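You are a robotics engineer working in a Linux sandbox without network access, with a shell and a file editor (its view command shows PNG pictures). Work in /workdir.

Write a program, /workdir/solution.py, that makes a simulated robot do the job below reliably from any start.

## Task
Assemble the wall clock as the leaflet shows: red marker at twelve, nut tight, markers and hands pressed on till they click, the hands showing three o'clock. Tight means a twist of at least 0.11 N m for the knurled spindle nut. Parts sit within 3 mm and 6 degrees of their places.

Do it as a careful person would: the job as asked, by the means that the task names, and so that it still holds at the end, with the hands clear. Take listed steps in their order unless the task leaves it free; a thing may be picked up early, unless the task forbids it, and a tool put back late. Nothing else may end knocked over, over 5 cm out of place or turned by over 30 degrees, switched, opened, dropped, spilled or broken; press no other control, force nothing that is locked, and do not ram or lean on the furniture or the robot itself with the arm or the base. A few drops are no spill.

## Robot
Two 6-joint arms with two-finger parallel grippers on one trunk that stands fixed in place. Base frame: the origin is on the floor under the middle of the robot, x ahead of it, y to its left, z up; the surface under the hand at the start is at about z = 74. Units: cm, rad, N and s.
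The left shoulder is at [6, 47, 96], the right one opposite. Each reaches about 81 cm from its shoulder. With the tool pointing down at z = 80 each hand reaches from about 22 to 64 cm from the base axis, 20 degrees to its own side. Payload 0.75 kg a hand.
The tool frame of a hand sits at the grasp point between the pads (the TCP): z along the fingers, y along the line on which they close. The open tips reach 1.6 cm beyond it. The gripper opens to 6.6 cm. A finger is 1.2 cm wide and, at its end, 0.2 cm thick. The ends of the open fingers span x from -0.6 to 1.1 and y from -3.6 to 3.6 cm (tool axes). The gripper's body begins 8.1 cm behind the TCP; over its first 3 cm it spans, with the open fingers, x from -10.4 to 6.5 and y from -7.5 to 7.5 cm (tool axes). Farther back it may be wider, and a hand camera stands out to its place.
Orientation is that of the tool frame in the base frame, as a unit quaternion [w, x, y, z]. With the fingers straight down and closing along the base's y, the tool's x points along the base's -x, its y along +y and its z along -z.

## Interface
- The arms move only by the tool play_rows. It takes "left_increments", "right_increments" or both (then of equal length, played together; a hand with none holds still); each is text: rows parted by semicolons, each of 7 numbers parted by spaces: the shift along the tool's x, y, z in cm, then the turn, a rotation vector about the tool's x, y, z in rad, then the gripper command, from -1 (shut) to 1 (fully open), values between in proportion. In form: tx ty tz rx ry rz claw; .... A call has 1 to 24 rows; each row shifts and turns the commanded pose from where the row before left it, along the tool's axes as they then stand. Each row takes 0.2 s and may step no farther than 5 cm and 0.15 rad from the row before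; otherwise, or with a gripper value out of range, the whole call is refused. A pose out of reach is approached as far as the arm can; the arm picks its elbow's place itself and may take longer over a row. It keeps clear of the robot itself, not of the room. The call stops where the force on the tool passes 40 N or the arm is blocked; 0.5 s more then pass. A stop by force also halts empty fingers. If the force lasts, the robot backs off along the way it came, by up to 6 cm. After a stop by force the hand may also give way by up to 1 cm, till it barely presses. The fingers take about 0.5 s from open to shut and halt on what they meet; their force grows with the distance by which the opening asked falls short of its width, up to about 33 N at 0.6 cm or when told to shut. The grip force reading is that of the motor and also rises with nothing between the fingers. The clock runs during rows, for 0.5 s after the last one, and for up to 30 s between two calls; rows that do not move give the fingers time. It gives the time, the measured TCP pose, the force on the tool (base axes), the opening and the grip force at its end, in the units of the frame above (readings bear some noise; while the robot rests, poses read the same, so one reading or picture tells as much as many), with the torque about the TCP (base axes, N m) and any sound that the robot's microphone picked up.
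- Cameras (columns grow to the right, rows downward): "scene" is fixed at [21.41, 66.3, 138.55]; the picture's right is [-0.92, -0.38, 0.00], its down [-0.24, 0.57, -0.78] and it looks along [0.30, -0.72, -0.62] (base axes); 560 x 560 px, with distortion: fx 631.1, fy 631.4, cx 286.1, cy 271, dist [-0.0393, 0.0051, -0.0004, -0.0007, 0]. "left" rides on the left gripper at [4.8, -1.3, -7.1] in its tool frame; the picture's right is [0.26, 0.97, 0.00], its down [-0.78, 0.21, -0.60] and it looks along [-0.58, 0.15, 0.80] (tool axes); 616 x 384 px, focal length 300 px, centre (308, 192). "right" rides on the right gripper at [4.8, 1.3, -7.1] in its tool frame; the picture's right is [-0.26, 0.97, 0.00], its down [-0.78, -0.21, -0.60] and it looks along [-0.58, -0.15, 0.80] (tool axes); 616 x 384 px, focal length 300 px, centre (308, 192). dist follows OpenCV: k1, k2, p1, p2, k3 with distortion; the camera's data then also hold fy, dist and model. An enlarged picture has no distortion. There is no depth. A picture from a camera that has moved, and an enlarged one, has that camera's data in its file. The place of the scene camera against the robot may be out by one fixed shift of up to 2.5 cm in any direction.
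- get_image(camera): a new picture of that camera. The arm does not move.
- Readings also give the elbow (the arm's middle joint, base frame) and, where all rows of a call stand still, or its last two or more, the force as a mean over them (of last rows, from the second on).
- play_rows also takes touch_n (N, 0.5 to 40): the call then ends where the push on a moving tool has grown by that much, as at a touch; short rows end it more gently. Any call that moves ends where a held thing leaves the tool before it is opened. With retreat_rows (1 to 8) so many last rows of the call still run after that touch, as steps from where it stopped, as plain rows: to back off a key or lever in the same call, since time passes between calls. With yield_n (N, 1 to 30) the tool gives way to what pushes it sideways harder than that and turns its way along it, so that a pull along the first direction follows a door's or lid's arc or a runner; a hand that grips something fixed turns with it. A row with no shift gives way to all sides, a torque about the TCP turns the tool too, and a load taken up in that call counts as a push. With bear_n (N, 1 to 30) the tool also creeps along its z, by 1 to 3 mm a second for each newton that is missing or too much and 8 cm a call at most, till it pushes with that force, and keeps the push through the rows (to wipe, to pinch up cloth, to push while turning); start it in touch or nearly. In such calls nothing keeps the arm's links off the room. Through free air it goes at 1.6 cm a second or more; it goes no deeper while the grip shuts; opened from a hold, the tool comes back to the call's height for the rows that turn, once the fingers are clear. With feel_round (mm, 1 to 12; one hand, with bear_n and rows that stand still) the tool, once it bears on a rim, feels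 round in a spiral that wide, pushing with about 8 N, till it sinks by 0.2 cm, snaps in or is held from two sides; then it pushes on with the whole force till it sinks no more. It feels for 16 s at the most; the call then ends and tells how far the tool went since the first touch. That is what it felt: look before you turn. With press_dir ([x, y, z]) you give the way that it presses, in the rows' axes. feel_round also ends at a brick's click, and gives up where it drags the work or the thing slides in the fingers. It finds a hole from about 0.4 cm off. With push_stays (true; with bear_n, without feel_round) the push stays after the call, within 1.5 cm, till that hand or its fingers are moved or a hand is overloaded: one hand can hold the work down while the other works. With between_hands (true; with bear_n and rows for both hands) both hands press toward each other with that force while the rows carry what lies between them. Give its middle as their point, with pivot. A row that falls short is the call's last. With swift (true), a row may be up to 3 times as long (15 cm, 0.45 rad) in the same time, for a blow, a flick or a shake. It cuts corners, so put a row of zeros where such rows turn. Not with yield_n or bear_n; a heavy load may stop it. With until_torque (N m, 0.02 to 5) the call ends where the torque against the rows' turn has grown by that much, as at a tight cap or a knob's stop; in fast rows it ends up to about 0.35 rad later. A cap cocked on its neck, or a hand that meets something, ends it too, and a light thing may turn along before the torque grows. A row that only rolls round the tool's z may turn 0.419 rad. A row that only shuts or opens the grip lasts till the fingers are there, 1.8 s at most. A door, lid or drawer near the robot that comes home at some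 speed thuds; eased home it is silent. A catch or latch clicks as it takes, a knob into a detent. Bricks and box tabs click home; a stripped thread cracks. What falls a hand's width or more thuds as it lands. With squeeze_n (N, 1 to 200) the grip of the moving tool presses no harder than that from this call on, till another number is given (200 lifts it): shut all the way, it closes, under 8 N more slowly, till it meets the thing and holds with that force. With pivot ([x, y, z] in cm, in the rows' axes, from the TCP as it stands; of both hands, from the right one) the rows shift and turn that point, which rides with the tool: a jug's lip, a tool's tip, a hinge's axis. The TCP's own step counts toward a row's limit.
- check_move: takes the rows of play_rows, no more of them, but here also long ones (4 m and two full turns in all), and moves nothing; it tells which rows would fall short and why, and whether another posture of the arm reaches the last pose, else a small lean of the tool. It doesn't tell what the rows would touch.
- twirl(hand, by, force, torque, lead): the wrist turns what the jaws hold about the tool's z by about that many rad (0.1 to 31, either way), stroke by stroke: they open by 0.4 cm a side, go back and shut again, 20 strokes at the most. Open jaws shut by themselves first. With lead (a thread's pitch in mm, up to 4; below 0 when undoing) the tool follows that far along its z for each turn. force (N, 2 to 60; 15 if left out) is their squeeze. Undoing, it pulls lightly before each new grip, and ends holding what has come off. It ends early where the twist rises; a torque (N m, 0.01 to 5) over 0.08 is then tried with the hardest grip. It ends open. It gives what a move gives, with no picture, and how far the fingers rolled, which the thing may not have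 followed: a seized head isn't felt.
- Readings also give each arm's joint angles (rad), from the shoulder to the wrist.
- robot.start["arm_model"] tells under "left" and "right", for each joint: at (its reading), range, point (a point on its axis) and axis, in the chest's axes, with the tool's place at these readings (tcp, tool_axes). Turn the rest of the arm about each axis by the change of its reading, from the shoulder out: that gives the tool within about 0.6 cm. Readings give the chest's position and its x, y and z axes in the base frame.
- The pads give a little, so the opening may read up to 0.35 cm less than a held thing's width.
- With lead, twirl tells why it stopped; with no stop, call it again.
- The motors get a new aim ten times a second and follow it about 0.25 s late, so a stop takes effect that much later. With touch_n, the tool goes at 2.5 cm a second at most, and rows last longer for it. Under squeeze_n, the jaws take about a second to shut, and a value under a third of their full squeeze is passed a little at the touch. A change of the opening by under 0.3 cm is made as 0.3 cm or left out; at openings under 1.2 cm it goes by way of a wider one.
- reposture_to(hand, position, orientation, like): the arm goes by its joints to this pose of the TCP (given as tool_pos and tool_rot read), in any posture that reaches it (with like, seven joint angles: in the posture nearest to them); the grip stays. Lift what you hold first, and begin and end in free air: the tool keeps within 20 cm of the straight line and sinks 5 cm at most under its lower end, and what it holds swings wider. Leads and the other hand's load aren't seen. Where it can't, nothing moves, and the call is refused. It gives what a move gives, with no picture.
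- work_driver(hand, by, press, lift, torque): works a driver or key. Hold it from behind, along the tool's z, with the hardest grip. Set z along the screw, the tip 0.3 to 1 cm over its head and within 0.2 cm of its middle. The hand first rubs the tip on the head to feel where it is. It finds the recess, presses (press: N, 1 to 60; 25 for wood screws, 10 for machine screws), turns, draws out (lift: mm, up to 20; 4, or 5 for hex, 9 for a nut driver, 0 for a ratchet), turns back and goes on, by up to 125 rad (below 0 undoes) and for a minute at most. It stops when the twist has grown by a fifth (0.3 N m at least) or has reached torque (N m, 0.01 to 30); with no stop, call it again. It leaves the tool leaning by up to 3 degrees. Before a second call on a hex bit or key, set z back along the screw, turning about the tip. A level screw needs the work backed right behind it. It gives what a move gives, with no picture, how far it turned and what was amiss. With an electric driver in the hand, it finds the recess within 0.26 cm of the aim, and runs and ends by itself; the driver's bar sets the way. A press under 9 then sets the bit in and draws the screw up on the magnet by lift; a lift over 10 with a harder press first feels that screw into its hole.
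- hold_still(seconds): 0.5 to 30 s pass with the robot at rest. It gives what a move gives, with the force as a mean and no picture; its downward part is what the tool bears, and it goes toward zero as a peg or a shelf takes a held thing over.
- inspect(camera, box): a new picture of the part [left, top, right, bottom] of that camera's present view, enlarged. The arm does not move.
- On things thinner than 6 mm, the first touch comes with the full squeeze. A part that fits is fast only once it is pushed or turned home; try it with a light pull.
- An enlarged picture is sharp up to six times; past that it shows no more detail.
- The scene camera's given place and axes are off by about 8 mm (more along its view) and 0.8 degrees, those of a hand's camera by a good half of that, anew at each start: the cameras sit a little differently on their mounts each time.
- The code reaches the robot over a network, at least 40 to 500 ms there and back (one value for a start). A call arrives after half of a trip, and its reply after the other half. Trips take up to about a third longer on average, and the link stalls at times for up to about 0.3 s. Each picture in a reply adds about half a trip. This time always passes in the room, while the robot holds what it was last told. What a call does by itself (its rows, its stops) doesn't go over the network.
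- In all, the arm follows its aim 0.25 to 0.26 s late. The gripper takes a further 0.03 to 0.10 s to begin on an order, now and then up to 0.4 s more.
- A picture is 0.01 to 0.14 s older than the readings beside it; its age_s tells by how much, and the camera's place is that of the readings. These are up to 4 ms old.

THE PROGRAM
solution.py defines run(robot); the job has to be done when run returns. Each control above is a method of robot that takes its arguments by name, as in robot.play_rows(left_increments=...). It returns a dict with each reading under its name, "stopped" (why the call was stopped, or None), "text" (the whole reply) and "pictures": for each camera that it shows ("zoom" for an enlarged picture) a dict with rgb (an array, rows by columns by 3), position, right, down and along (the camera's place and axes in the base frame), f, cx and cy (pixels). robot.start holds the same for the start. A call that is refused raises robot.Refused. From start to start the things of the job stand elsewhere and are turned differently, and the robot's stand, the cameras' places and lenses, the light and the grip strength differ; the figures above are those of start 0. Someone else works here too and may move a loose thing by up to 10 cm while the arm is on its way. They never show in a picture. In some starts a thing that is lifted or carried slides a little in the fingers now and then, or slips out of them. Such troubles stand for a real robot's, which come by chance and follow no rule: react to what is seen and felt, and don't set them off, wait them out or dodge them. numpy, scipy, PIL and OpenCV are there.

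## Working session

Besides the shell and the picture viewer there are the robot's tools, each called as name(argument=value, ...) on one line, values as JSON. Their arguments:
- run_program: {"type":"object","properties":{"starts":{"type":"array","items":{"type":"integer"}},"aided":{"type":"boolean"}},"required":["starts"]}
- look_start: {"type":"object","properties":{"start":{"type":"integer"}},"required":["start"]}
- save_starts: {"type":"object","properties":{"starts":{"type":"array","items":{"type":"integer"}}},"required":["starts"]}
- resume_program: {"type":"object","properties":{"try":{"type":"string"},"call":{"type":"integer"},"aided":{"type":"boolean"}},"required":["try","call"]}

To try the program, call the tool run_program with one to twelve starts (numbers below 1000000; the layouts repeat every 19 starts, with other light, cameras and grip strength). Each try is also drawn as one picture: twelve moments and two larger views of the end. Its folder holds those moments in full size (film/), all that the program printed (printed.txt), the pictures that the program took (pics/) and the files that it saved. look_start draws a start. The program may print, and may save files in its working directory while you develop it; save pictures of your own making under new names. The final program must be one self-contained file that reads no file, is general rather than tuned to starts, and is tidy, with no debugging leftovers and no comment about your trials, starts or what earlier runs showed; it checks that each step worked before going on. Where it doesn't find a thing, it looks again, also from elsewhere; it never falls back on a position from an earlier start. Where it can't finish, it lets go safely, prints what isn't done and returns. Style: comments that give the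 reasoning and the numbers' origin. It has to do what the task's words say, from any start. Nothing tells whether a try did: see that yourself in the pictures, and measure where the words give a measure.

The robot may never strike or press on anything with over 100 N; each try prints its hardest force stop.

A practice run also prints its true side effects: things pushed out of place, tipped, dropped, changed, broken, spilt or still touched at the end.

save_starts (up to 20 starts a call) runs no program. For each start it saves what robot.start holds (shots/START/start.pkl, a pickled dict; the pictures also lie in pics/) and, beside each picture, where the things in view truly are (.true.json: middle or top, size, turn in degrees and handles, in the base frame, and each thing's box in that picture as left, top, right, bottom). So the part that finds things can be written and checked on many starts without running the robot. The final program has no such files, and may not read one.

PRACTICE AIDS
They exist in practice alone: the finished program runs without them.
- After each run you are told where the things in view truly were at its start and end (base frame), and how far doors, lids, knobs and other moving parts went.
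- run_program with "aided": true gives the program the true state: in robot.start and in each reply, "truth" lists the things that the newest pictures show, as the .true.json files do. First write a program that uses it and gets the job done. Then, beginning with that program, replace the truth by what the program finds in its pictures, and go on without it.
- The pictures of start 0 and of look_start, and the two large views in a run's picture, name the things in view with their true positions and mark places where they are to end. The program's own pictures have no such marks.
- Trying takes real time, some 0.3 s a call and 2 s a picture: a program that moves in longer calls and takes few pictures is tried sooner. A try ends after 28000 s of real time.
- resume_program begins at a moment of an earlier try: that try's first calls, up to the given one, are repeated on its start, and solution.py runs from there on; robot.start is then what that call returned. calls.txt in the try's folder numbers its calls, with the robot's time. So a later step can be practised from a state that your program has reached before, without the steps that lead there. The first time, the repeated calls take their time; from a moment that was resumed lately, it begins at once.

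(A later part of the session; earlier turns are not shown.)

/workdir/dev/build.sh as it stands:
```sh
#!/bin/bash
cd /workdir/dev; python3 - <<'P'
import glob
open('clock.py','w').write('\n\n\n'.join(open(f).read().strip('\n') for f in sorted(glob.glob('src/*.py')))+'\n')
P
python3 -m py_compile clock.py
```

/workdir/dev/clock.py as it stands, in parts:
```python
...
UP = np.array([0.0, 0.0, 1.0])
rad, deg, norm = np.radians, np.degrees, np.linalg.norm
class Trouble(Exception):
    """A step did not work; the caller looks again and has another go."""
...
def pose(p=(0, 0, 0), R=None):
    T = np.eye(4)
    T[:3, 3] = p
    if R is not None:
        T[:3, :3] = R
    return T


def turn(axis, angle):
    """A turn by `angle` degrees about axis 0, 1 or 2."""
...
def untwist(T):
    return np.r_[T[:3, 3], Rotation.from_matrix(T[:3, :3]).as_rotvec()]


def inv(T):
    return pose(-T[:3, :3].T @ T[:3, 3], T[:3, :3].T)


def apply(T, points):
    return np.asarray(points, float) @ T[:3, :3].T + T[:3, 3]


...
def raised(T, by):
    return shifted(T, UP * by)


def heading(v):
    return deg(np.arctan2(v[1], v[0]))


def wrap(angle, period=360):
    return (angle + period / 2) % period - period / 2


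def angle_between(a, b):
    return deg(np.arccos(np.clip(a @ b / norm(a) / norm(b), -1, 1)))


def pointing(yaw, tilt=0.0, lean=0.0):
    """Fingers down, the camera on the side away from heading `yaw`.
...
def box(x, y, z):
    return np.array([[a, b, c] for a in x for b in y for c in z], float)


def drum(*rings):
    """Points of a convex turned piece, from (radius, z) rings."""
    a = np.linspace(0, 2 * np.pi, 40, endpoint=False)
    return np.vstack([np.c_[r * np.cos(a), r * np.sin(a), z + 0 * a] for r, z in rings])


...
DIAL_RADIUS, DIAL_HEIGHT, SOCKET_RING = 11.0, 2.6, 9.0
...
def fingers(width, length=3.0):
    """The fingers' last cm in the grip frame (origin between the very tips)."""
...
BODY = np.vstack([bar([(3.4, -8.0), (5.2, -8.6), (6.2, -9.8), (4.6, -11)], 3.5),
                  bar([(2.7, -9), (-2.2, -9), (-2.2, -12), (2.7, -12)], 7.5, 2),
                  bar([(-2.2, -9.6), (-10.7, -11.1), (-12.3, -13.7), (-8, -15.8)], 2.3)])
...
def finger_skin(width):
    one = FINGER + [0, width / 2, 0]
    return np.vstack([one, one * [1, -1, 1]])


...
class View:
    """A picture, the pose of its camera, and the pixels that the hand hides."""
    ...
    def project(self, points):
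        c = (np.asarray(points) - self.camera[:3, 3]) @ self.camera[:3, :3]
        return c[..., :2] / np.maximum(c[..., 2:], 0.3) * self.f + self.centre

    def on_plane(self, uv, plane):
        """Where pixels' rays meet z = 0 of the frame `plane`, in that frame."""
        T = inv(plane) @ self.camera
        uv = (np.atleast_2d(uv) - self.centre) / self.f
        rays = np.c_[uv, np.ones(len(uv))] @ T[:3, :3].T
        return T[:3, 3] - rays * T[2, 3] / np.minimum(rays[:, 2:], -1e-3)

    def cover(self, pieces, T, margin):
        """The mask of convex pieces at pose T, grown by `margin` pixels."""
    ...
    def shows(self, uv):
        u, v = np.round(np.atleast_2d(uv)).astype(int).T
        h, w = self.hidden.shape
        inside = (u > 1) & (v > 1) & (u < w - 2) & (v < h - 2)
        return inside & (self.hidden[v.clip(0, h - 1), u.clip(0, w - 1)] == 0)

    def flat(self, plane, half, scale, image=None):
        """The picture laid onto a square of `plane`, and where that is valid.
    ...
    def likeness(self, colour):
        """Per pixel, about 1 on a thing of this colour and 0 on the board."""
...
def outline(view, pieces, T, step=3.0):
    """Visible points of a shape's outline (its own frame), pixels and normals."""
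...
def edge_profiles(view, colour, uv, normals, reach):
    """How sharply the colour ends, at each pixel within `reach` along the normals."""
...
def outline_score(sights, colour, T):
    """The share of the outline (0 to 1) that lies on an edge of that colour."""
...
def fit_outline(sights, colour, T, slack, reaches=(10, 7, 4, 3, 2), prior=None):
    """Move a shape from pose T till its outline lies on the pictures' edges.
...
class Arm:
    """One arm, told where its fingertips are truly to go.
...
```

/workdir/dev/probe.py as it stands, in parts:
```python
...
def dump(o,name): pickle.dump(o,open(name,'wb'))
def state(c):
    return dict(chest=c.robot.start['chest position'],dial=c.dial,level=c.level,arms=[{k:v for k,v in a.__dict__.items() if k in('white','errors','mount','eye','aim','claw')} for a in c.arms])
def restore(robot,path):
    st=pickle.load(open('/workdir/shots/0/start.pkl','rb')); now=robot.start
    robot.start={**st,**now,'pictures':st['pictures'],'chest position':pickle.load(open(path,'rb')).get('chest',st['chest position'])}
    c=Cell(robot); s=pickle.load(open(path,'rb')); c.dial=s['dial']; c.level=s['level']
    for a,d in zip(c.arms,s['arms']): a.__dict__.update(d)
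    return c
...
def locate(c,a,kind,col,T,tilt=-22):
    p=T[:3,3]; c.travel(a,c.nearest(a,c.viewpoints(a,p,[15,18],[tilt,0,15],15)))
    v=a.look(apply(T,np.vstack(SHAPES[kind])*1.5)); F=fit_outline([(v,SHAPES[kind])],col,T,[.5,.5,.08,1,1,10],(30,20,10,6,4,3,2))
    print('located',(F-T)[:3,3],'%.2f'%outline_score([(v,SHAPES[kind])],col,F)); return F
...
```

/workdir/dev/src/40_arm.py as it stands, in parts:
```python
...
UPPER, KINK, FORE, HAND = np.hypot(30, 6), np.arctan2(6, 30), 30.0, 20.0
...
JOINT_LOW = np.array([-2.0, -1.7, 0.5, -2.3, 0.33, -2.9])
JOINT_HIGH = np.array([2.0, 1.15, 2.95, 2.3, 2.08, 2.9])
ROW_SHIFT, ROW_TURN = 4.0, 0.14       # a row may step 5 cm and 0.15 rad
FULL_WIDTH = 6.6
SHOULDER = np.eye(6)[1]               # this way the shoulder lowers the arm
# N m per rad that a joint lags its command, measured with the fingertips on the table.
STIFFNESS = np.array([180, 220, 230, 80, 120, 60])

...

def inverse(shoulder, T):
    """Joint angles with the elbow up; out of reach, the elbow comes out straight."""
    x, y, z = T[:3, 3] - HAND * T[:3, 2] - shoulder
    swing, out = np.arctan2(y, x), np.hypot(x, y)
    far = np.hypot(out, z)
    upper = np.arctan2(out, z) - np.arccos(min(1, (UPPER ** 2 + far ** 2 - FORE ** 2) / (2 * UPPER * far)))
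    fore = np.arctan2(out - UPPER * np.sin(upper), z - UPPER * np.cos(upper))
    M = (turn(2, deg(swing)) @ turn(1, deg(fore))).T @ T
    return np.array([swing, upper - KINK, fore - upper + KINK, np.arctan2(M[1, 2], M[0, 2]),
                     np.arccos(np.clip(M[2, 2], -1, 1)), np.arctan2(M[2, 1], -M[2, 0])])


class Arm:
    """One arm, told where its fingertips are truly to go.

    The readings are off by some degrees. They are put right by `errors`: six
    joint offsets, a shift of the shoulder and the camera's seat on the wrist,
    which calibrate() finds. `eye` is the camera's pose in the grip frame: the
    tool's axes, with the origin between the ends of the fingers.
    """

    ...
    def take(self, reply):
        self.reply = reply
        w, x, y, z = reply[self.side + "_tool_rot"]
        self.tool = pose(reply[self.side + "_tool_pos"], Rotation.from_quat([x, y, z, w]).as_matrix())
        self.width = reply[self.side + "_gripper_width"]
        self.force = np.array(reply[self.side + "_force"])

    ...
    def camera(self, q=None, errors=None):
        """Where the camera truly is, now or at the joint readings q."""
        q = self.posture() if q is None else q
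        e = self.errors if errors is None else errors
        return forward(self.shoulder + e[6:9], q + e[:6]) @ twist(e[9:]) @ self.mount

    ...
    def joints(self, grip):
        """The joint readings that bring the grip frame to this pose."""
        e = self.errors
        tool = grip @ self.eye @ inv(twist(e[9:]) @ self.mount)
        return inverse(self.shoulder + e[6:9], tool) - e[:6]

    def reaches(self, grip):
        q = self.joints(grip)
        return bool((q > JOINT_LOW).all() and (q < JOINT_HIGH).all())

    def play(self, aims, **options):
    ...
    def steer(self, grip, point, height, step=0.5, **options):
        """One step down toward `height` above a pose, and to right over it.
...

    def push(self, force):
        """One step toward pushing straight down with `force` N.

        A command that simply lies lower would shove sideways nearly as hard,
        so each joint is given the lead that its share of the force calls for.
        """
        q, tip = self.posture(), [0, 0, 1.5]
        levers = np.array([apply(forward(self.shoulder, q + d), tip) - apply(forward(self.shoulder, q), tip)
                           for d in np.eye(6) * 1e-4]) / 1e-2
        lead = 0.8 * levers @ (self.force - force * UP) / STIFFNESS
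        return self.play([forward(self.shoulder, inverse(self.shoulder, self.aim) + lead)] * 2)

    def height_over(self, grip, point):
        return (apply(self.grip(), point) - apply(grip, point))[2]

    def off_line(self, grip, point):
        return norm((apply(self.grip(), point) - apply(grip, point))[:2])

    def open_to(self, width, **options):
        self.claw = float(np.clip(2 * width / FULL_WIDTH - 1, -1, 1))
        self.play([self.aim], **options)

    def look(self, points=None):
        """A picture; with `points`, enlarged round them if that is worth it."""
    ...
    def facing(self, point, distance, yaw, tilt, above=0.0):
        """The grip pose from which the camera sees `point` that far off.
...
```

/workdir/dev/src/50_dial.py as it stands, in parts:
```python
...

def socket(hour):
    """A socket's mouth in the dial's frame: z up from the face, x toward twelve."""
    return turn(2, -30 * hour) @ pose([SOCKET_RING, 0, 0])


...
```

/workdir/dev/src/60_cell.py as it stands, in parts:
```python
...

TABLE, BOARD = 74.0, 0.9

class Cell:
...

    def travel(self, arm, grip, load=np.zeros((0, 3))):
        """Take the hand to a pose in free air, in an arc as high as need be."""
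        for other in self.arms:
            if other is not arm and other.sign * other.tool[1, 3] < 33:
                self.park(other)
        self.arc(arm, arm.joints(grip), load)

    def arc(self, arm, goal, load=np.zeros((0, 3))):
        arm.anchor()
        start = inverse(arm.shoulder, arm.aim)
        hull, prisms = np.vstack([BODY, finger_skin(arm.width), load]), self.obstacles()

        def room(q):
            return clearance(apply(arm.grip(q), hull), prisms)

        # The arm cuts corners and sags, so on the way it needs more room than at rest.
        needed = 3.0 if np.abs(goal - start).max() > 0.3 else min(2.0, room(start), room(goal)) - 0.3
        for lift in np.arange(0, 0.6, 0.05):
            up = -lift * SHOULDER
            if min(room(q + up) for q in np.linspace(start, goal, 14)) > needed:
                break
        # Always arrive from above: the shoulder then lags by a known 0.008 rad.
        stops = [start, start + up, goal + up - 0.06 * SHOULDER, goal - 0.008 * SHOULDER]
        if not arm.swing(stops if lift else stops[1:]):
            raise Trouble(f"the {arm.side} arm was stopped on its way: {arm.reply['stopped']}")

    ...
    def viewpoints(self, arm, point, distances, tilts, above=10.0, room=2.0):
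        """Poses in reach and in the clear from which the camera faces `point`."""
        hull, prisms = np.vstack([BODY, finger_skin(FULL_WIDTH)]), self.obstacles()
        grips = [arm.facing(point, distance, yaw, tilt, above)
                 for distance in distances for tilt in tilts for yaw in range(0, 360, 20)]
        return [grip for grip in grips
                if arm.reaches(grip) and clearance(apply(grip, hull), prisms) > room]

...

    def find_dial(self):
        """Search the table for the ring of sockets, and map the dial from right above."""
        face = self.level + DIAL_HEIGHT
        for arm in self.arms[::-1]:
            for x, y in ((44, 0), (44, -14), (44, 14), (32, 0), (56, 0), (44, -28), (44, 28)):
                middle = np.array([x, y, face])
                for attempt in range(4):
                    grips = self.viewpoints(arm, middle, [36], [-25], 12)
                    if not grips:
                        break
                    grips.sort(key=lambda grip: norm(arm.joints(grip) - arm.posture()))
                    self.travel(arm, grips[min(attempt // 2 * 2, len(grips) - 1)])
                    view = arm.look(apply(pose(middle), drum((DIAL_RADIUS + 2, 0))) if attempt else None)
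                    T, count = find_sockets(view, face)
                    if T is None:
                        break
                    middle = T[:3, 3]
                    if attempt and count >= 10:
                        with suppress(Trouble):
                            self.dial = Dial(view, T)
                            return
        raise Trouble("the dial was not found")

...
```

View /workdir/pics/m.png

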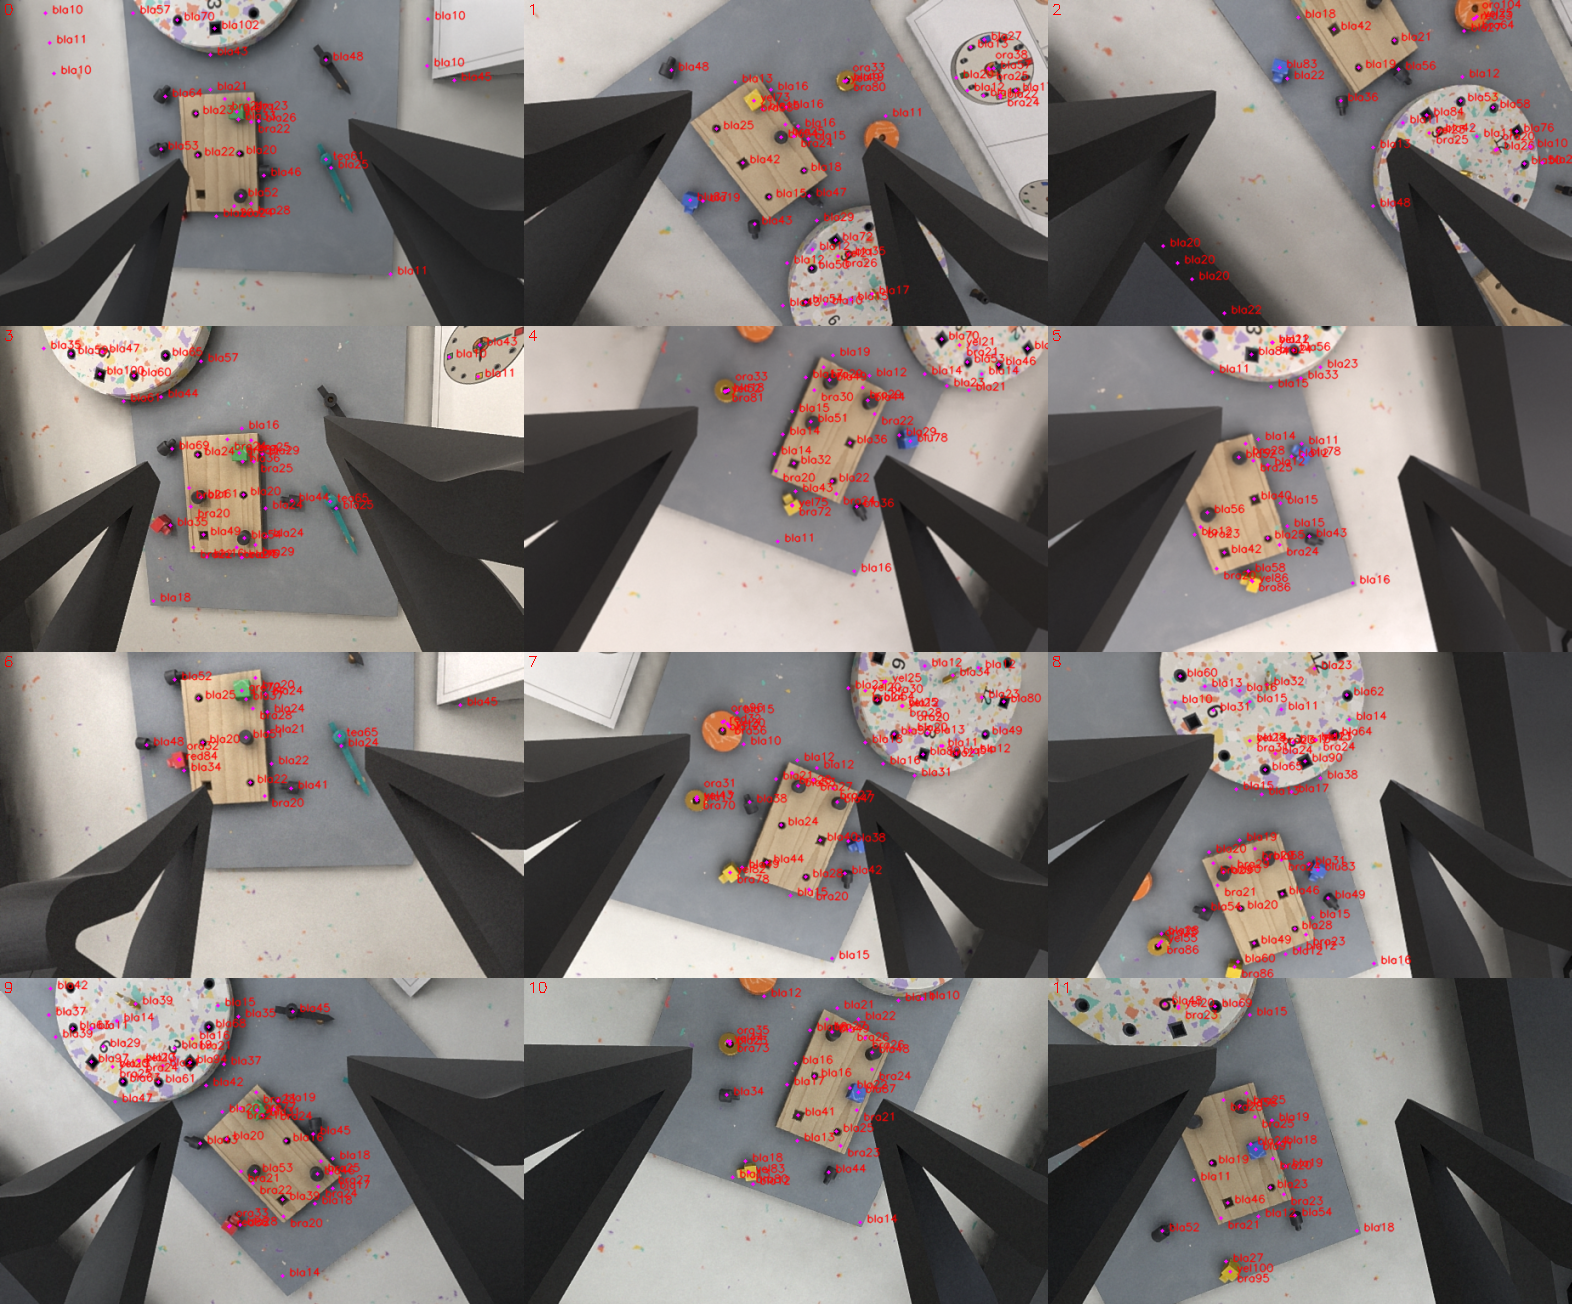

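```bash
cd /workdir; cat > /tmp/a.py <<'P'
import sys; sys.path.insert(0,'/workdir/dev')
from show import *
def disc(d): return cv2.getStructuringElement(cv2.MORPH_ELLIPSE,(d|1,d|1))
for s in (0,1,4,5):
    V=pickle.load(open(f'/workdir/runs/019_start{s}/views.pkl','rb')); lv=pickle.load(open(f'/workdir/runs/019_start{s}/state.pkl','rb'))['level']
    plane=pose([45,0,lv+1.5]); L,W=np.array([v.flat(plane,50,4,v.likeness('wood').clip(0,1)) for v in V]).transpose(1,0,2,3)
    wood=cv2.blur((L*W).sum(0)/np.maximum(W.sum(0),1),(50,50)); wood[:,:100]=0; wood[:,300:]=0
    R=[]
    for k in range(2):
        v,u=np.unravel_index(wood.argmax(),wood.shape); m=wood.max(); cv2.circle(wood,(int(u),int(v)),80,0,-1)
        p=apply(plane,[u/4-50,50-v/4,0]); t=time.time(); out=[]
        def fit(hx,hy,h,T,re):
            S=[(v,[box([-hx,hx],[-hy,hy],[-h,0])]) for v in V]
            F=fit_outline(S,'wood',T,[2,2,.5,.01,.01,20],re); return outline_score(S,'wood',F),F
        sc,F=max((fit(4.7,7.2,1.5,pose(p)@turn(2,y),(20,10,6,3)) for y in (0,45,90,135)),key=lambda o:o[0]); t=time.time()-t
        o=max(((*fit(hx,hy,h,F,(4,3,2)),hx,hy,h) for hx in (4.5,4.6,4.7,4.8) for hy in (7.0,7.1,7.2,7.3,7.4) for h in (1.5,)),key=lambda o:o[0])
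        print(s,'%.2f %.2f'%(m,sc),F[:3,3],'%.1f'%heading(F[:,0]),'| %.2f'%o[0],o[1][:3,3],o[2:],'lv %.2f t %.1f'%(lv,t)); R.append(o[1])
    d=R[0][:3,3]-R[1][:3,3]; d*=np.sign(d[1]); B=pose((R[0][:3,3]+R[1][:3,3])/2-UP*1.5)@turn(2,heading(d)-90); T=B@pose([4.5,0,0])
    def fit(hx,hy,T,re):
        S=[(v,[box([-hx,hx],[-hy,hy],[-.9,0])]) for v in V]
        F=fit_outline(S,'black',T,[2,2,.01,.01,.01,2],re); return outline_score(S,'black',F),F
    o=max(((*fit(hx,hy,T,(10,6,3,2)),hx,hy) for hx in (16.5,16.75,17,17.25) for hy in (39.5,39.75,40,40.25)),key=lambda o:o[0])
    print('   board %.2f'%o[0],o[2:],o[1][:3,3],[apply(inv(o[1]),r[:3,3]) for r in R])
P
python3 /tmp/a.py
```

```text
0 0.74 0.90 [48.86 17.61 76.43] -0.7 | 1.00 [48.87 17.82 76.41] (4.7, 7.4, 1.5) lv 74.73 t 0.0
0 0.72 0.93 [ 48.45 -29.24  76.37] -0.2 | 1.00 [ 48.46 -29.43  76.35] (4.7, 7.4, 1.5) lv 74.73 t 0.0
   board 0.68 (17, 40.25) [53.42 -6.13 74.88] [array([-4.75, 23.91,  1.53]), array([ -4.78, -23.34,   1.47])]
1 0.73 0.86 [49.07 15.94 75.72] -0.4 | 1.00 [49.03 15.86 76.16] (4.7, 7.4, 1.5) lv 74.75 t 0.0
1 0.71 0.98 [ 48.56 -31.52  76.85] -0.6 | 1.00 [ 48.52 -31.58  76.57] (4.7, 7.4, 1.5) lv 74.75 t 0.0
   board 0.65 (17.25, 40.25) [53.81 -8.2  74.87] [array([-5.03, 24.02,  1.3 ]), array([ -5.05, -23.43,   1.7 ])]
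4 0.71 0.98 [48.38 25.56 76.47] 1.0 | 1.00 [48.4  25.44 76.43] (4.7, 7.4, 1.5) lv 74.72 t 0.0
4 0.71 0.87 [ 49.49 -22.12  76.67] 1.0 | 0.99 [ 49.52 -21.87  76.68] (4.8, 7.4, 1.5) lv 74.72 t 0.0
   board 0.65 (17.25, 40.25) [54.    1.62 75.05] [array([-5.07, 23.93,  1.38]), array([ -5.  , -23.39,   1.63])]
5 0.72 0.89 [ 49.21 -32.01  76.36] 1.0 | 1.00 [ 49.2  -31.75  76.39] (4.7, 7.4, 1.5) lv 74.78 t 0.0
5 0.68 0.88 [48.68 16.07 76.45] 0.9 | 1.00 [48.68 15.86 76.46] (4.7, 7.4, 1.5) lv 74.78 t 0.0
   board 0.76 (17, 40.25) [53.7  -8.15 74.92] [array([ -4.83, -23.54,   1.47]), array([-4.69, 24.08,  1.53])]
```

```bash
cd /workdir; python3 - <<'P'
s=open('/tmp/a.py').read()
s=s.replace("def disc(","""def sharp(S,col,T):
    h=[]
    for v,p in S:
        _,uv,n=outline(v,p,T)
        if len(uv): h+=list(edge_profiles(v,col,uv,n,0)[:,0])
    return np.mean(h)
outline_score=sharp
def disc(""").replace("(7.0,7.1,7.2,7.3,7.4) for h in (1.5,)","(7.3,7.4,7.5,7.6) for h in (1.2,1.5)").replace("(4.5,4.6,4.7,4.8)","(4.6,4.7,4.8,4.9)").replace("(16.5,16.75,17,17.25)","(16.9,17,17.1,17.2)").replace("(39.5,39.75,40,40.25)","(40,40.1,40.2,40.3,40.4)").replace("[-.9,0]","[0]")
open('/tmp/a.py','w').write(s)
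P
python3 /tmp/a.py | cut -c1-150
```

```text
0 0.74 0.43 [48.86 17.61 76.43] -0.7 | 0.54 [48.95 17.91 76.41] (4.8, 7.5, 1.5) lv 74.73 t 0.0
0 0.72 0.41 [ 48.45 -29.24  76.37] -0.2 | 0.57 [ 48.39 -29.5   76.23] (4.8, 7.5, 1.5) lv 74.73 t 0.0
   board 0.10 (17, 40.3) [53.39 -6.15 74.82] [array([-4.61, 24.03,  1.59]), array([ -4.84, -23.39,   1.41])]
1 0.73 0.28 [49.07 15.94 75.72] -0.4 | 0.56 [49.13 15.83 76.3 ] (4.8, 7.5, 1.5) lv 74.75 t 0.0
1 0.71 0.39 [ 48.56 -31.52  76.85] -0.6 | 0.59 [ 48.61 -31.64  76.46] (4.8, 7.5, 1.5) lv 74.75 t 0.0
   board 0.09 (17.1, 40.2) [53.7  -8.21 74.88] [array([-4.84, 23.98,  1.42]), array([ -4.83, -23.49,   1.58])]
4 0.71 0.35 [48.38 25.56 76.47] 1.0 | 0.56 [48.4  25.56 76.2 ] (4.8, 7.5, 1.5) lv 74.72 t 0.0
4 0.71 0.35 [ 49.49 -22.12  76.67] 1.0 | 0.47 [ 49.53 -21.83  76.6 ] (4.8, 7.5, 1.5) lv 74.72 t 0.0
   board 0.09 (17.2, 40.2) [53.93  1.57 74.9 ] [array([-5.03, 24.1 ,  1.3 ]), array([ -4.9, -23.3,   1.7])]
5 0.72 0.44 [ 49.21 -32.01  76.36] 1.0 | 0.61 [ 49.27 -31.71  76.2 ] (4.8, 7.5, 1.5) lv 74.78 t 0.0
5 0.68 0.47 [48.68 16.07 76.45] 0.9 | 0.62 [48.68 15.79 76.26] (4.8, 7.5, 1.2) lv 74.78 t 0.0
   board 0.12 (17.1, 40.3) [53.77 -8.12 74.73] [array([ -4.82, -23.53,   1.47]), array([-4.76, 23.97,  1.53])]
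```

```bash
cd /workdir; cat > /tmp/b.py <<'P'
import sys; sys.path.insert(0,'/workdir/dev')
from show import *
class Rb: start=pickle.load(open('/workdir/shots/0/start.pkl','rb'))
for s in (4,1):
    Rb.start=pickle.load(open('/workdir/shots/0/start.pkl','rb'))
    c=restore(Rb,f'/workdir/runs/019_start{s}/state.pkl'); S=pickle.load(open(f'/workdir/runs/019_start{s}/sightings.pkl','rb'))
    for a,own in zip(c.arms,S):
        print(a.side,a.errors*np.r_[[1000]*6,[1]*6,[1000]*3])
        if s==4:
          for q,seen in own:
            x=untwist(inv(c.dial.pose)@a.camera(q)@seen); print('  ',q,x[:3]*10,deg(x[3:]))
P
python3 /tmp/b.py
```

```text
left [  0.14  -2.85   5.45  31.72  10.34 -11.66   0.    -0.    -0.21  -0.21   0.41   0.09   4.22  -1.93 -11.68]
   [-0.93  0.37  1.58 -0.03  1.    0.12] [-0.19  0.02 -0.1 ] [ 0.05 -0.08 -0.01]
   [-1.21  0.04  2.11  0.41  0.6  -0.82] [0.08 0.45 0.11] [ 0.08 -0.11  0.05]
   [-1.44  0.56  1.32  0.5   1.24 -1.61] [ 0.32 -0.14  0.22] [ 0.01 -0.23  0.06]
   [-1.18  0.95  0.54  0.21  1.63 -1.52] [-0.33  0.32  0.31] [-0.02 -0.2  -0.02]
   [-0.83  0.6   1.16 -0.27  1.03 -2.47] [ 0.27 -0.24 -0.14] [-0.11  0.02 -0.06]
   [-0.79  0.09  1.91 -0.45  0.42 -2.54] [0.31 0.13 0.15] [ 0.02  0.02 -0.03]
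   [-0.62  0.61  1.01 -0.2   1.52  1.47] [-0.21 -0.22 -0.21] [ 0.05  0.09 -0.  ]
   [-1.09  0.75  0.65  0.43  1.67  1.76] [-0.17  0.06 -0.05] [-0.1  -0.03 -0.01]
   [-1.33  0.42  1.43  0.82  1.22  1.54] [-0.17  0.28  0.1 ] [ 0.05 -0.27  0.01]
   [-1.03  0.07  1.93  0.57  0.45  2.37] [-0.03 -0.04 -0.05] [ 0.02 -0.06  0.04]
   [-0.95  0.51  1.31  0.14  0.9   2.81] [-0.06 -0.35 -0.1 ] [-0.18 -0.01 -0.06]
   [-0.46  0.31  1.71 -0.54  1.04  1.54] [ 0.18 -0.24 -0.22] [0.02 0.1  0.03]
right [ 1.11  5.79 -9.65 26.98 -9.   10.96 -0.    0.    0.21  0.69 -0.8  -0.83 -3.59 -1.71 10.87]
   [ 0.93  0.36  1.6   0.03  0.99 -0.13] [ 0.05 -0.04  0.17] [ 0.03  0.02 -0.01]
   [ 0.9  -0.05  2.21  0.14  0.51 -0.26] [-0.12  0.71 -0.02] [0.03 0.03 0.01]
   [ 0.6   0.05  2.09  0.51  0.73 -1.14] [-0.32  0.31  0.64] [-0.05 -0.04  0.01]
   [ 0.4   0.63  1.2   0.48  1.4  -1.8 ] [ 0.39 -0.41 -0.07] [-0.06 -0.23  0.06]
   [ 0.86  0.87  0.63 -0.09  1.65 -1.59] [ 0.25 -0.27 -1.27] [0.1  0.08 0.  ]
   [ 0.92  0.46  1.16 -0.11  1.1  -2.89] [-0.09 -0.21 -0.2 ] [-0.05  0.22 -0.03]
   [ 1.01  0.05  1.95 -0.56  0.44 -2.41] [-0.11  0.21 -0.21] [-0.01  0.09  0.  ]
   [ 1.25  0.61  1.   -0.19  1.47  1.26] [ 0.14 -0.52  0.26] [ 0.16  0.25 -0.03]
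   [ 1.39  0.26  1.8  -0.53  0.9   1.34] [0.23 0.86 0.32] [0.16 0.28 0.01]
   [0.77 0.06 1.92 0.49 0.42 2.48] [-0.    0.27 -0.22] [-0.08 -0.04 -0.02]
   [0.56 0.54 1.45 0.88 1.01 1.52] [-0.44 -0.27  0.18] [-0.08 -0.05 -0.  ]
   [0.76 0.75 0.65 0.37 1.49 2.17] [-0.   -0.32 -0.02] [-0.02  0.15 -0.01]
left [  7.23  -4.58   2.91 -11.27   1.37 -15.35  -0.02   0.06  -0.21  -0.58  -0.01   0.7    1.    -5.22 -15.35]
right [-13.56  -0.14  -0.02  47.31  -7.87 -32.08   0.02  -0.06   0.21  -0.36   0.84   0.42   2.81  -2.9  -32.36]
```

```bash
cd /workdir
cat > dev/src/45_room.py <<'E'
# --------------------------------------------------------------------------
# What is in the way
# --------------------------------------------------------------------------

def slab(T, half_x, half_y, radius=0.0):
    """An obstacle: all that lies under a rounded rectangle in the plane z = 0 of T."""
    return np.r_[inv(T)[:3].ravel(), half_x, half_y, radius]


def bounds(points):
    """The level slab that holds these points: round or square, whichever is smaller."""
    flat, top = np.float32(points[:, :2]), points[:, 2].max()
    middle, radius = cv2.minEnclosingCircle(flat)
    (x, y), (length, width), yaw = cv2.minAreaRect(flat)
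    if np.pi * radius ** 2 < length * width:
        return slab(pose([*middle, top]), 0, 0, radius)
    return slab(pose([x, y, top]) @ turn(2, yaw), length / 2, width / 2)


def gaps(points, slabs):
    """For each slab and point, how far the point is beside it and over it."""
    slabs = np.array(slabs)
    frames = slabs[:, :12].reshape(-1, 3, 4)
    x, y, over = (frames[:, :, :3] @ np.atleast_2d(points).T + frames[:, :, 3:]).swapaxes(0, 1)
    u, v = np.abs(x) - slabs[:, 12:13], np.abs(y) - slabs[:, 13:14]
    return signed_distance(u, v) - slabs[:, 14:], over


def signed_distance(u, v):
    """How far a point lies outside the corner u, v < 0; below 0 inside it."""
    return np.sqrt(np.maximum(u, 0) ** 2 + np.maximum(v, 0) ** 2) + np.minimum(np.maximum(u, v), 0)


def clearance(points, slabs):
    """The least distance from the points to the slabs; below 0 inside one."""
    return signed_distance(*gaps(points, slabs)).min()


def ground(point, slabs, margin=0.0):
    """The height of the highest slab, grown by `margin`, at a point's x and y."""
    beside, over = gaps(point, slabs)
    return point[2] - over[beside < margin].min()
E
cat > dev/src/55_parts.py <<'E'
# --------------------------------------------------------------------------
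# The parts: how they can lie, how they are told apart, how they are held
# --------------------------------------------------------------------------

MARKERS, HANDS = ("round", "square"), ("hour hand", "minute hand")
KINDS = {"black": ("round", "hour hand"), "red": ("square",), "yellow": ("square",), "green": ("square",),
         "blue": ("square",), "orange": ("rosette",), "brass": ("nut",), "teal": ("minute hand",)}
SURE = 0.65                   # outline score from which a shape counts as seen


class Part:
    """A part, where it is (None while that is not known) and the views that say so."""

    def __init__(self, kind, colour):
        self.kind, self.colour = kind, colour
        self.name = f"{colour} {kind}" + " marker" * (kind in MARKERS)
        self.pieces = SHAPES[kind]
        self.width, self.height = np.ptp(self.pieces[0], axis=0)[1:]
        self.pose, self.views, self.fitted = None, [], False

    def middle(self, T=None):
        """The middle of the head, disc or hub."""
        return apply(self.pose if T is None else T, UP * self.height / 2)

    def points(self, T=None):
        return apply(self.pose if T is None else T, np.vstack(self.pieces))

    def slabs(self):
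        return [bounds(apply(self.pose, piece)) for piece in self.pieces]

    def lying(self, floor, yaw):
        """Its pose when it lies by itself with its middle over the point `floor`."""
        if self.kind not in MARKERS:
            return pose(floor) @ turn(2, yaw)
        return (pose(floor + UP * self.width / 2) @ turn(2, yaw) @ turn(1, 90)
                @ pose(-UP * self.height / 2))

    def spins(self):
        """The turns about its axis that leave it looking the same."""
        step = 360 if self.kind in HANDS else 90 if self.kind == "square" else 15
        return np.array([turn(2, angle) for angle in range(0, 360, step)])

    def holds(self):
        """The ways to hold it: grip pose in its frame, and what each is worth less."""
        beyond = pose(UP * 0.3)           # the tips pass the gripped spot by this much
        if self.kind in MARKERS:
            # A lying marker is stood up by taking it aslant and setting it
            # down aslant, the two slants making 90 degrees. The wider angles
            # only shift it, as does a hold between head and peg's end.
            sides = (20, 30, 40, 46, 50, 54, 70, 90, 110, 130, -40, -70, -90, -110, -140)
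            return ([(pose(UP * 0.82) @ pointing(0, tilt) @ beyond, 0.0) for tilt in sides]
                    + [(pose(UP * 0.2) @ turn(0, side) @ turn(1, tilt) @ beyond, 0.6)
                       for side in (-90, 90) for tilt in (-25, 0, 25)])
        holds = []
        for yaw in range(0, 360, 15) if self.kind in HANDS else [0]:
            # The tips stay over a hand's blade, unless they pass on both sides of it.
            high = self.kind in HANDS and abs(wrap(yaw, 180)) > 15
            for tilt in (-20, 0, 10, 20, 30, 38, 46):
                z = (0.42 if high else 0.17) + 0.3 * np.cos(rad(tilt)) + 0.5 * abs(np.sin(rad(tilt)))
                holds.append((pose(UP * z) @ pointing(yaw, tilt) @ beyond, 0.2 * high))
        return holds

    def grip_width(self, hold):
        """How wide it is between the fingers."""
        return np.ptp(np.vstack(self.pieces)[:, 2]) if abs(hold[2, 1]) > 0.7 else self.width

    def fit(self, views, T, slack, reaches=(20, 10, 6, 4, 3, 2)):
        """Its pose near T by these views, and the outline score there."""
        sights = [(view, self.pieces) for view in views]
        T = fit_outline(sights, self.colour, T, slack, reaches)
        if self.kind == "round" and abs(T[2, 2]) < 0.7:
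            # Its roll can't be seen; keep y level, as the fingers will close along it.
            T = T @ turn(2, heading(T[2, :2]) + 180)
        return outline_score(sights, self.colour, T), T

    def recognise(self, view, uv, supports):
        """Try each way it could rest under pixel `uv`; the best score and pose."""
        poses = []
        for level in supports["levels"]:
            floor = view.on_plane(uv, pose(UP * (level + self.height / 2)))[0] + UP * level
            low, high = (ground(floor, supports["slabs"], margin) for margin in (-0.7, 0.7))
            on_post = self.kind not in MARKERS and level == supports["post"]
            if on_post or min(abs(level - low), abs(level - high)) < 0.2:
                turns = range(0, 360, 30) if self.kind in MARKERS + HANDS else [0]
                poses += [self.lying(floor, yaw) for yaw in turns]
                if self.kind in MARKERS:
                    # It stands only in a rack; after a fall it may rest on its head.
                    end = np.eye(4) if level == supports["rack"] else pose(UP * self.height) @ turn(0, 180)
                    poses += [pose(floor) @ turn(2, yaw) @ end for yaw in (0, 30, 60)]
        slack = [0.5, 0.5, 0.03, 0.5, 0.5, 20]
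        rough = sorted((self.fit([view], T, slack, (30, 15, 8, 4)) for T in poses), key=lambda fit: -fit[0])
        return max((self.fit([view], T, slack, (8, 4, 3, 2)) for _, T in rough[:3]),
                   key=lambda fit: fit[0], default=(0, None))


def disc(size):
    return cv2.getStructuringElement(cv2.MORPH_ELLIPSE, (int(size) | 1, int(size) | 1))


def spots(view, colour, level):
    """Points at `level` where a patch of this colour is of a part's size."""
    plane, half, scale = pose([*view.camera[:2, 3], level]), 32, 8
    like, valid = view.flat(plane, half, scale, view.likeness(colour))
    # Drop what is under 1.1 cm across (holes, blades, chips) or over 6 cm.
    like = cv2.morphologyEx(cv2.GaussianBlur(like, (0, 0), 1.5), cv2.MORPH_OPEN, disc(1.1 * scale))
    like = cv2.GaussianBlur(like - cv2.morphologyEx(like, cv2.MORPH_OPEN, disc(6 * scale)), (0, 0), 2.5)
    # Black parts stand out by 0.34 or more, coloured ones by 0.6.
    peaks = (like == cv2.dilate(like, disc(2.4 * scale))) & (like > (0.25 if colour == "black" else 0.42))
    v, u = np.nonzero(peaks & (cv2.erode(valid, disc(3 * scale)) > 0))
    return apply(plane, np.c_[u / scale - half, half - v / scale, 0 * u])
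E
python3 - <<'P'
s=open('/workdir/dev/src/40_arm.py').read()
a=s.index('def inverse('); b=s.index('class Arm:')
s=s[:a]+'''def inverse(shoulder, T):
    """Joint angles for one pose or many, elbow up; out of reach it comes out straight."""
    x, y, z = (T[..., :3, 3] - HAND * T[..., :3, 2] - shoulder).T
    swing, out = np.arctan2(y, x), np.hypot(x, y)
    far = np.hypot(out, z)
    upper = np.arctan2(out, z) - np.arccos(np.minimum(1, (UPPER ** 2 + far ** 2 - FORE ** 2) / (2 * UPPER * far)))
    fore = np.arctan2(out - UPPER * np.sin(upper), z - UPPER * np.cos(upper))
    # M is the tool's orientation in the forearm's axes.
    M = Rotation.from_euler("ZY", np.array([swing, fore]).T).inv().as_matrix() @ T[..., :3, :3]
    return np.array([swing, upper - KINK, fore - upper + KINK, np.arctan2(M[..., 1, 2], M[..., 0, 2]),
                     np.arccos(M[..., 2, 2].clip(-1, 1)), np.arctan2(M[..., 2, 1], -M[..., 2, 0])]).T


'''+s[b:]
s=s.replace('''    def reaches(self, grip):
        q = self.joints(grip)
        return bool((q > JOINT_LOW).all() and (q < JOINT_HIGH).all())
''','''    def reaches(self, grips):
        q = self.joints(grips)
        return ((q > JOINT_LOW) & (q < JOINT_HIGH)).all(-1)

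    def strain(self, grips, hover):
        """How awkward it is to work at these poses, coming from `hover` cm above.

        Near a straight elbow or a flat wrist a small step takes a large turn
        of the joints, and the hand jumps by millimetres.
        """
        cost = 0.2 * (1 - grips[..., 2, 2] ** 2)
        for poses in (grips, raised(grips, hover)):
            _, _, elbow, _, wrist, roll = self.joints(poses).T
            cost = cost + np.where(self.reaches(poses), 2 * np.maximum(1.0 - elbow, 0)
                                   + 2 * np.maximum(0.65 - wrist, 0) + 0.02 * np.abs(roll), np.inf)
        return cost
''')
s=s.replace("STIFFNESS = np.array([180, 220, 230, 80, 120, 60])","STIFFNESS = np.array([300, 220, 450, 150, 280, 100])")
s=s.replace('''    def push(self, force):''','''    def lower(self, grip, point, height=0.0, within=0.08):
        """Come down to `height` over a pose in ever shorter steps; False if it met something first."""
        for _ in range(14):
            left = self.height_over(grip, point) - height
            if self.force[2] > TOUCH:
                return left < 0.2
            if left < 0.06 and self.off_line(grip, point) < within:
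                break
            if not self.steer(grip, point, height + 0.4 * left * (left > 0.25)):
                raise Trouble(self.reply["stopped"])
        return left < 0.2

    def push(self, force):''')
s=s.replace('''FULL_WIDTH = 6.6
''','''FULL_WIDTH = 6.6
TOUCH = 9.0                           # N; on the way down friction alone reads up to 7
''')
open('/workdir/dev/src/40_arm.py','w').write(s)
P
```

```text
(no output)
```

```bash
cd /workdir; python3 - <<'P'
s=open('/workdir/dev/src/60_cell.py').read()
a=s.index('TABLE, BOARD'); b=s.index('    def travel(')
s=s[:a]+'''TABLE = 74.0
# The work board with its two racks, in the board's frame: z up from its top,
# x away from the robot. Some parts wait on posts.
BOARD, BOARD_HALF = 0.9, (17.1, 40.25)
RACK, RACK_HALF, RACK_PLACES = 1.5, (4.8, 7.5), ((-4.8, 24.0), (-4.8, -23.45))
POST = 1.0
SPINDLE = 3.7
PLATFORM = slab(pose([-35.5, 0, TABLE + 8]), 50, 100)       # the robot stands on it


class Cell:
    """The arms and all that is known of the things round them."""

    def __init__(self, robot):
        self.robot = robot
        self.arms = [Arm(robot, "left"), Arm(robot, "right")]
        self.level = TABLE + BOARD
        self.dial = self.board = None
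        self.posts = []
        self.parts = ([Part("square", colour) for colour in SQUARE_HOURS] + [Part("round", "black") for _ in range(8)]
                      + [Part("rosette", "orange"), Part("nut", "brass"),
                         Part("hour hand", "black"), Part("minute hand", "teal")])

    def supports(self):
        """All that a part may rest on."""
        return ([slab(pose(UP * (self.level - BOARD)), 500, 500), slab(self.board, *BOARD_HALF),
                 slab(self.dial.pose, 0, 0, DIAL_RADIUS)]
                + [slab(self.board @ pose([*place, RACK]), *RACK_HALF) for place in RACK_PLACES])

    def obstacles(self, without=None):
        if self.board is None:
            return [slab(pose(UP * (self.level + 9)), 500, 500)]
        leaflet = slab(self.board @ pose([BOARD_HALF[0] + 2, 0, 0]) @ turn(1, -72), 30, 60)
        return (self.supports() + [PLATFORM, leaflet, slab(self.dial.pose @ pose(UP * SPINDLE), 0, 0, 0.3)]
                + [bounds(apply(self.board, post)) for post in self.posts]
                + [s for part in self.parts if part is not without and part.pose is not None for s in part.slabs()])

'''+s[b:]
s=s.replace("hull, prisms = np.vstack([BODY, finger_skin(arm.width), load]), self.obstacles()","hull, slabs = np.vstack([BODY, finger_skin(arm.width), load]), self.obstacles()").replace("hull), prisms)","hull), slabs)").replace("hull, prisms =","hull, slabs =")
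s=s.replace('''        grips = [arm.facing(point, distance, yaw, tilt, above)
                 for distance in distances for tilt in tilts for yaw in range(0, 360, 20)]
        return [grip for grip in grips
                if arm.reaches(grip) and clearance(apply(grip, hull), slabs) > room]''','''        grips = np.array([arm.facing(point, distance, yaw, tilt, above)
                          for distance in distances for tilt in tilts for yaw in range(0, 360, 20)])
        return [grip for grip in grips[arm.reaches(grips)] if clearance(apply(grip, hull), slabs) > room]''')
open('/workdir/dev/src/60_cell.py','w').write(s)
s=open('/workdir/dev/src/50_dial.py').read()
s=s.replace('''def socket(hour):''','''SQUARE_HOURS = {"blue": 9, "green": 6, "yellow": 3, "red": 12}      # as the leaflet shows


def socket(hour):''')
open('/workdir/dev/src/50_dial.py','w').write(s)
s=open('/workdir/dev/src/45_room.py').read()
s=s.replace('''    return signed_distance(*gaps(points, slabs)).min()''','''    return signed_distance(*gaps(points, slabs)).min()''')
open('/workdir/dev/src/45_room.py','w').write(s)
P
cat > dev/src/65_survey.py <<'E'
# --------------------------------------------------------------------------
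# Finding the board and the parts
# --------------------------------------------------------------------------

class Survey:
    """One search for the parts whose place is not known; each round looks from new places."""

    # All of the table between the robot's platform and the leaflet.
    WHOLE = box(np.arange(21, 71, 3), np.arange(-54, 52, 3), [TABLE + BOARD])

    def __init__(self, cell):
        self.cell, self.eyes = cell, []

    def missing(self):
        return [part for part in self.cell.parts if part.pose is None]

    def search(self, near=None):
        """Look round the point `near`, if given, and then everywhere; True once all are found."""
        areas = [self.WHOLE] * 3
        if near is not None:
            # A thing may have been moved by 10 cm.
            areas = [self.WHOLE[norm((self.WHOLE - near)[:, :2], axis=1) < 13]] * 2 + areas[:2]
        for area in areas:
            views, close_ups = self.photograph(area)
            if self.find_board(views):
                self.name(close_ups)
            if not self.missing():
                return True
        return False

    def tour(self, area):
        """Arms and poses that between them show all of the area from above."""
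        options = []
        for arm in self.cell.arms:
            frame = View(self.cell.robot.start["pictures"][arm.side], arm.eye)
            frame.hidden = frame.cover(fingers(0, 6.7), np.eye(4), 25)
            frame.hidden[:15], frame.hidden[-15:], frame.hidden[:, :15], frame.hidden[:, -15:] = 1, 1, 1, 1
            for aim in box([30, 44, 58], arm.sign * np.arange(-3, 46, 12), [self.cell.level]):
                for grip in self.cell.viewpoints(arm, aim, [32], [-28], 14):
                    eye = (grip @ arm.eye)[:3, 3]
                    if all(norm(eye - other) > 7 for other in self.eyes):
                        # Seen more aslant than 37 degrees, a marker may hide behind a rack.
                        steep = norm((area - eye)[:, :2], axis=1) < 0.75 * (eye[2] - self.cell.level)
                        options.append((arm, grip, steep & frame.shows(frame.project(apply(inv(grip), area)))))
        unseen, tour = np.ones(len(area), bool), []
        while options:
            arm, grip, shown = max(options, key=lambda option: (option[2] & unseen).sum())
            if (shown & unseen).sum() < 0.005 * len(area):
                break
            unseen &= ~shown
            tour.append((arm, grip))
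            self.eyes.append((grip @ arm.eye)[:3, 3])
        return sorted(tour, key=lambda stop: (stop[0].sign, stop[0].joints(stop[1])[5]))

    def photograph(self, area):
        """Views of the area, and close-ups of all in it that may be a missing part."""
        cell, views, close_ups = self.cell, [], []
        first_time = cell.board is None
        for arm, grip in self.tour(area):
            arm.open_to(0)
            cell.travel(arm, grip)
            view = arm.look()
            views.append(view)
            cell.follow_dial(view)
            # Known things and the dial's empty sockets need no second look.
            known = np.array([apply(cell.dial.pose, socket(hour)[:3, 3]) for hour in range(12)]
                             + [part.middle() for part in cell.parts if part.pose is not None])
            known = view.on_plane(view.project(known), pose(UP * (cell.level + 1.2)))[:, :2]
            taken = []
            for colour in {part.colour for part in self.missing()}:
                for point in spots(view, colour, cell.level + 1.2):
                    on_dial = norm(view.on_plane(view.project(point), cell.dial.pose)) < DIAL_RADIUS
                    seen = sum(c == colour and norm(p - point) < 1.2 for _, c, p in close_ups)
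                    if (norm((area - point)[:, :2], axis=1).min() > 3 or seen > 1 or on_dial and first_time
                            or norm(known - point[:2], axis=1).min() < 0.9):
                        continue
                    if not any(norm(p - point) < 1.2 for _, p in taken):
                        taken.append((arm.look(point + drum((3.4, 0))), point))
                    close_ups.append((min(taken, key=lambda t: norm(t[1] - point))[0], colour, point))
        return views, sorted(close_ups, key=lambda close_up: close_up[1])

    def find_board(self, views):
        """Place the board by its two wooden racks; if it has moved, so has all on it."""
        cell = self.cell
        racks = [box([-RACK_HALF[0], RACK_HALF[0]], [-RACK_HALF[1], RACK_HALF[1]], [0, RACK]) + [*place, 0]
                 for place in RACK_PLACES]
        sights, slack = [(view, racks) for view in views], [2, 2, 0.02, 0.01, 0.01, 5]
        guesses = [] if cell.board is None else [cell.board]
        plane = pose([45, 0, cell.level + RACK])
        like, valid = np.array([view.flat(plane, 50, 4, view.likeness("wood").clip(0, 1)) for view in views]).swapaxes(0, 1)
        wood = cv2.blur((like * valid).sum(0) / np.maximum(valid.sum(0), 1), (50, 50))
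        wood[:, :100] = wood[:, 300:] = 0
        middles = []
        for _ in racks:
            v, u = np.unravel_index(wood.argmax(), wood.shape)
            middles.append(apply(plane, [u / 4 - 50, 50 - v / 4, -RACK]))
            cv2.circle(wood, (int(u), int(v)), 80, 0, -1)
        right, left = sorted(middles, key=lambda middle: middle[1])
        guesses.append(pose(left) @ turn(2, heading(left - right) - 90) @ pose([*-np.array(RACK_PLACES[0]), 0]))
        for guess in guesses:
            T = fit_outline(sights, "wood", guess, slack, (20, 10, 6, 3, 2))
            if outline_score(sights, "wood", T) > 0.75:
                if cell.board is None or norm(apply(T, racks) - apply(cell.board, racks), axis=2).max() > 0.7:
                    cell.move_board(T)
                break
        return cell.board is not None

    def name(self, close_ups):
        """Give each missing part the best-fitting sighting that no other part has."""
        cell, fits = self.cell, []
        supports = {"slabs": cell.supports(), "post": cell.level + POST, "rack": cell.level + RACK}
        supports["levels"] = [cell.level - BOARD, cell.level, supports["post"], supports["rack"], cell.dial.pose[2, 3]]
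        for view, colour, point in close_ups:
            for part in {part.kind: part for part in self.missing() if part.colour == colour}.values():
                fits.append((*part.recognise(view, view.project(point), supports), part.name, view))
        self.debug = fits
        for score, T, name, view in sorted(fits, key=lambda fit: -fit[0]):
            if score < SURE:
                break
            free = [part for part in self.missing() if part.name == name]
            middle = next(part for part in cell.parts if part.name == name).middle(T)
            there = [part for part in cell.parts if part.pose is not None and norm(part.middle() - middle) < 1.3]
            if free and not there:
                free[0].pose, free[0].views = T, [view]
E
python3 - <<'P'
s=open('/workdir/dev/src/60_cell.py').read()
s=s.replace('''    def find_dial(self):''','''    def move_board(self, T):
        for part in self.parts:
            if part.pose is not None and not part.fitted:
                part.pose, part.views = T @ inv(self.board) @ part.pose, []
        self.board = T

    def follow_dial(self, view):
        """Take the dial's pose from this view, if it shows it; what is fitted goes along."""
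        T = self.dial.locate(view)
        if T is None:
            return False
        for part in self.parts:
            if part.fitted:
                part.pose = T @ inv(self.dial.pose) @ part.pose
        self.dial.pose = T
        return True

    def find_dial(self):''')
open('/workdir/dev/src/60_cell.py','w').write(s)
s=open('/workdir/dev/probe.py').read()
s+='''
def save(c,name='cell.pkl'):
    r=c.robot; c.robot=None
    for a in c.arms: a.robot=None
    for p in c.parts:
        for v in p.views: v.maps={}
    dump(c,name); c.robot=r
    for a in c.arms: a.robot=r
def load(robot,path):
    st=pickle.load(open('/workdir/shots/0/start.pkl','rb')); now=robot.start
    robot.start={**st,**now,'pictures':st['pictures']}
    c=pickle.load(open(path,'rb')); c.robot=robot
    for a in c.arms: a.robot=robot; a.take(robot.start)
    return c
def true_things(s):
    import json,glob
    T={}
    for f in glob.glob(f'/workdir/shots/{s%19}/pics/*.true.json'):
        for t in json.load(open(f))['things']: T[(t['name'],tuple(t['centre']))]=t
    return list(T.values())
def compare(c,things):
    for p in c.parts:
        if p.pose is None: print(p.name,'MISSING'); continue
        P=np.vstack(p.pieces); m=apply(p.pose,(P.min(0)+P.max(0))/2); t=min(things,key=lambda t:norm(t['centre']-m))
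        print('%-21s'%p.name,m.round(1),((m-t['centre'])*10).round(),'tilt %.0f/%d'%(angle_between(p.pose[:3,2],UP),t['tilt']),'%.2f'%outline_score([(v,p.pieces) for v in p.views],p.colour,p.pose))
'''
open('/workdir/dev/probe.py','w').write(s)
P
dev/build.sh
cat > solution.py <<'E'
import sys; sys.path.insert(0,'/workdir/dev')
from probe import *
def run(robot):
    c=restore(robot,'/workdir/runs/019_start0/state.pkl'); t=time.time()
    S=Survey(c); ok=S.search(); print(ok,len(S.eyes),len(S.debug),time.time()-t,c.board[:3,3]); compare(c,true_things(0))
    print(np.sort([f[0] for f in S.debug])); save(c)
    for f in S.debug: f[3].maps={}
    dump(S.debug,'fits.pkl')
E
```

```text
(no output)
```

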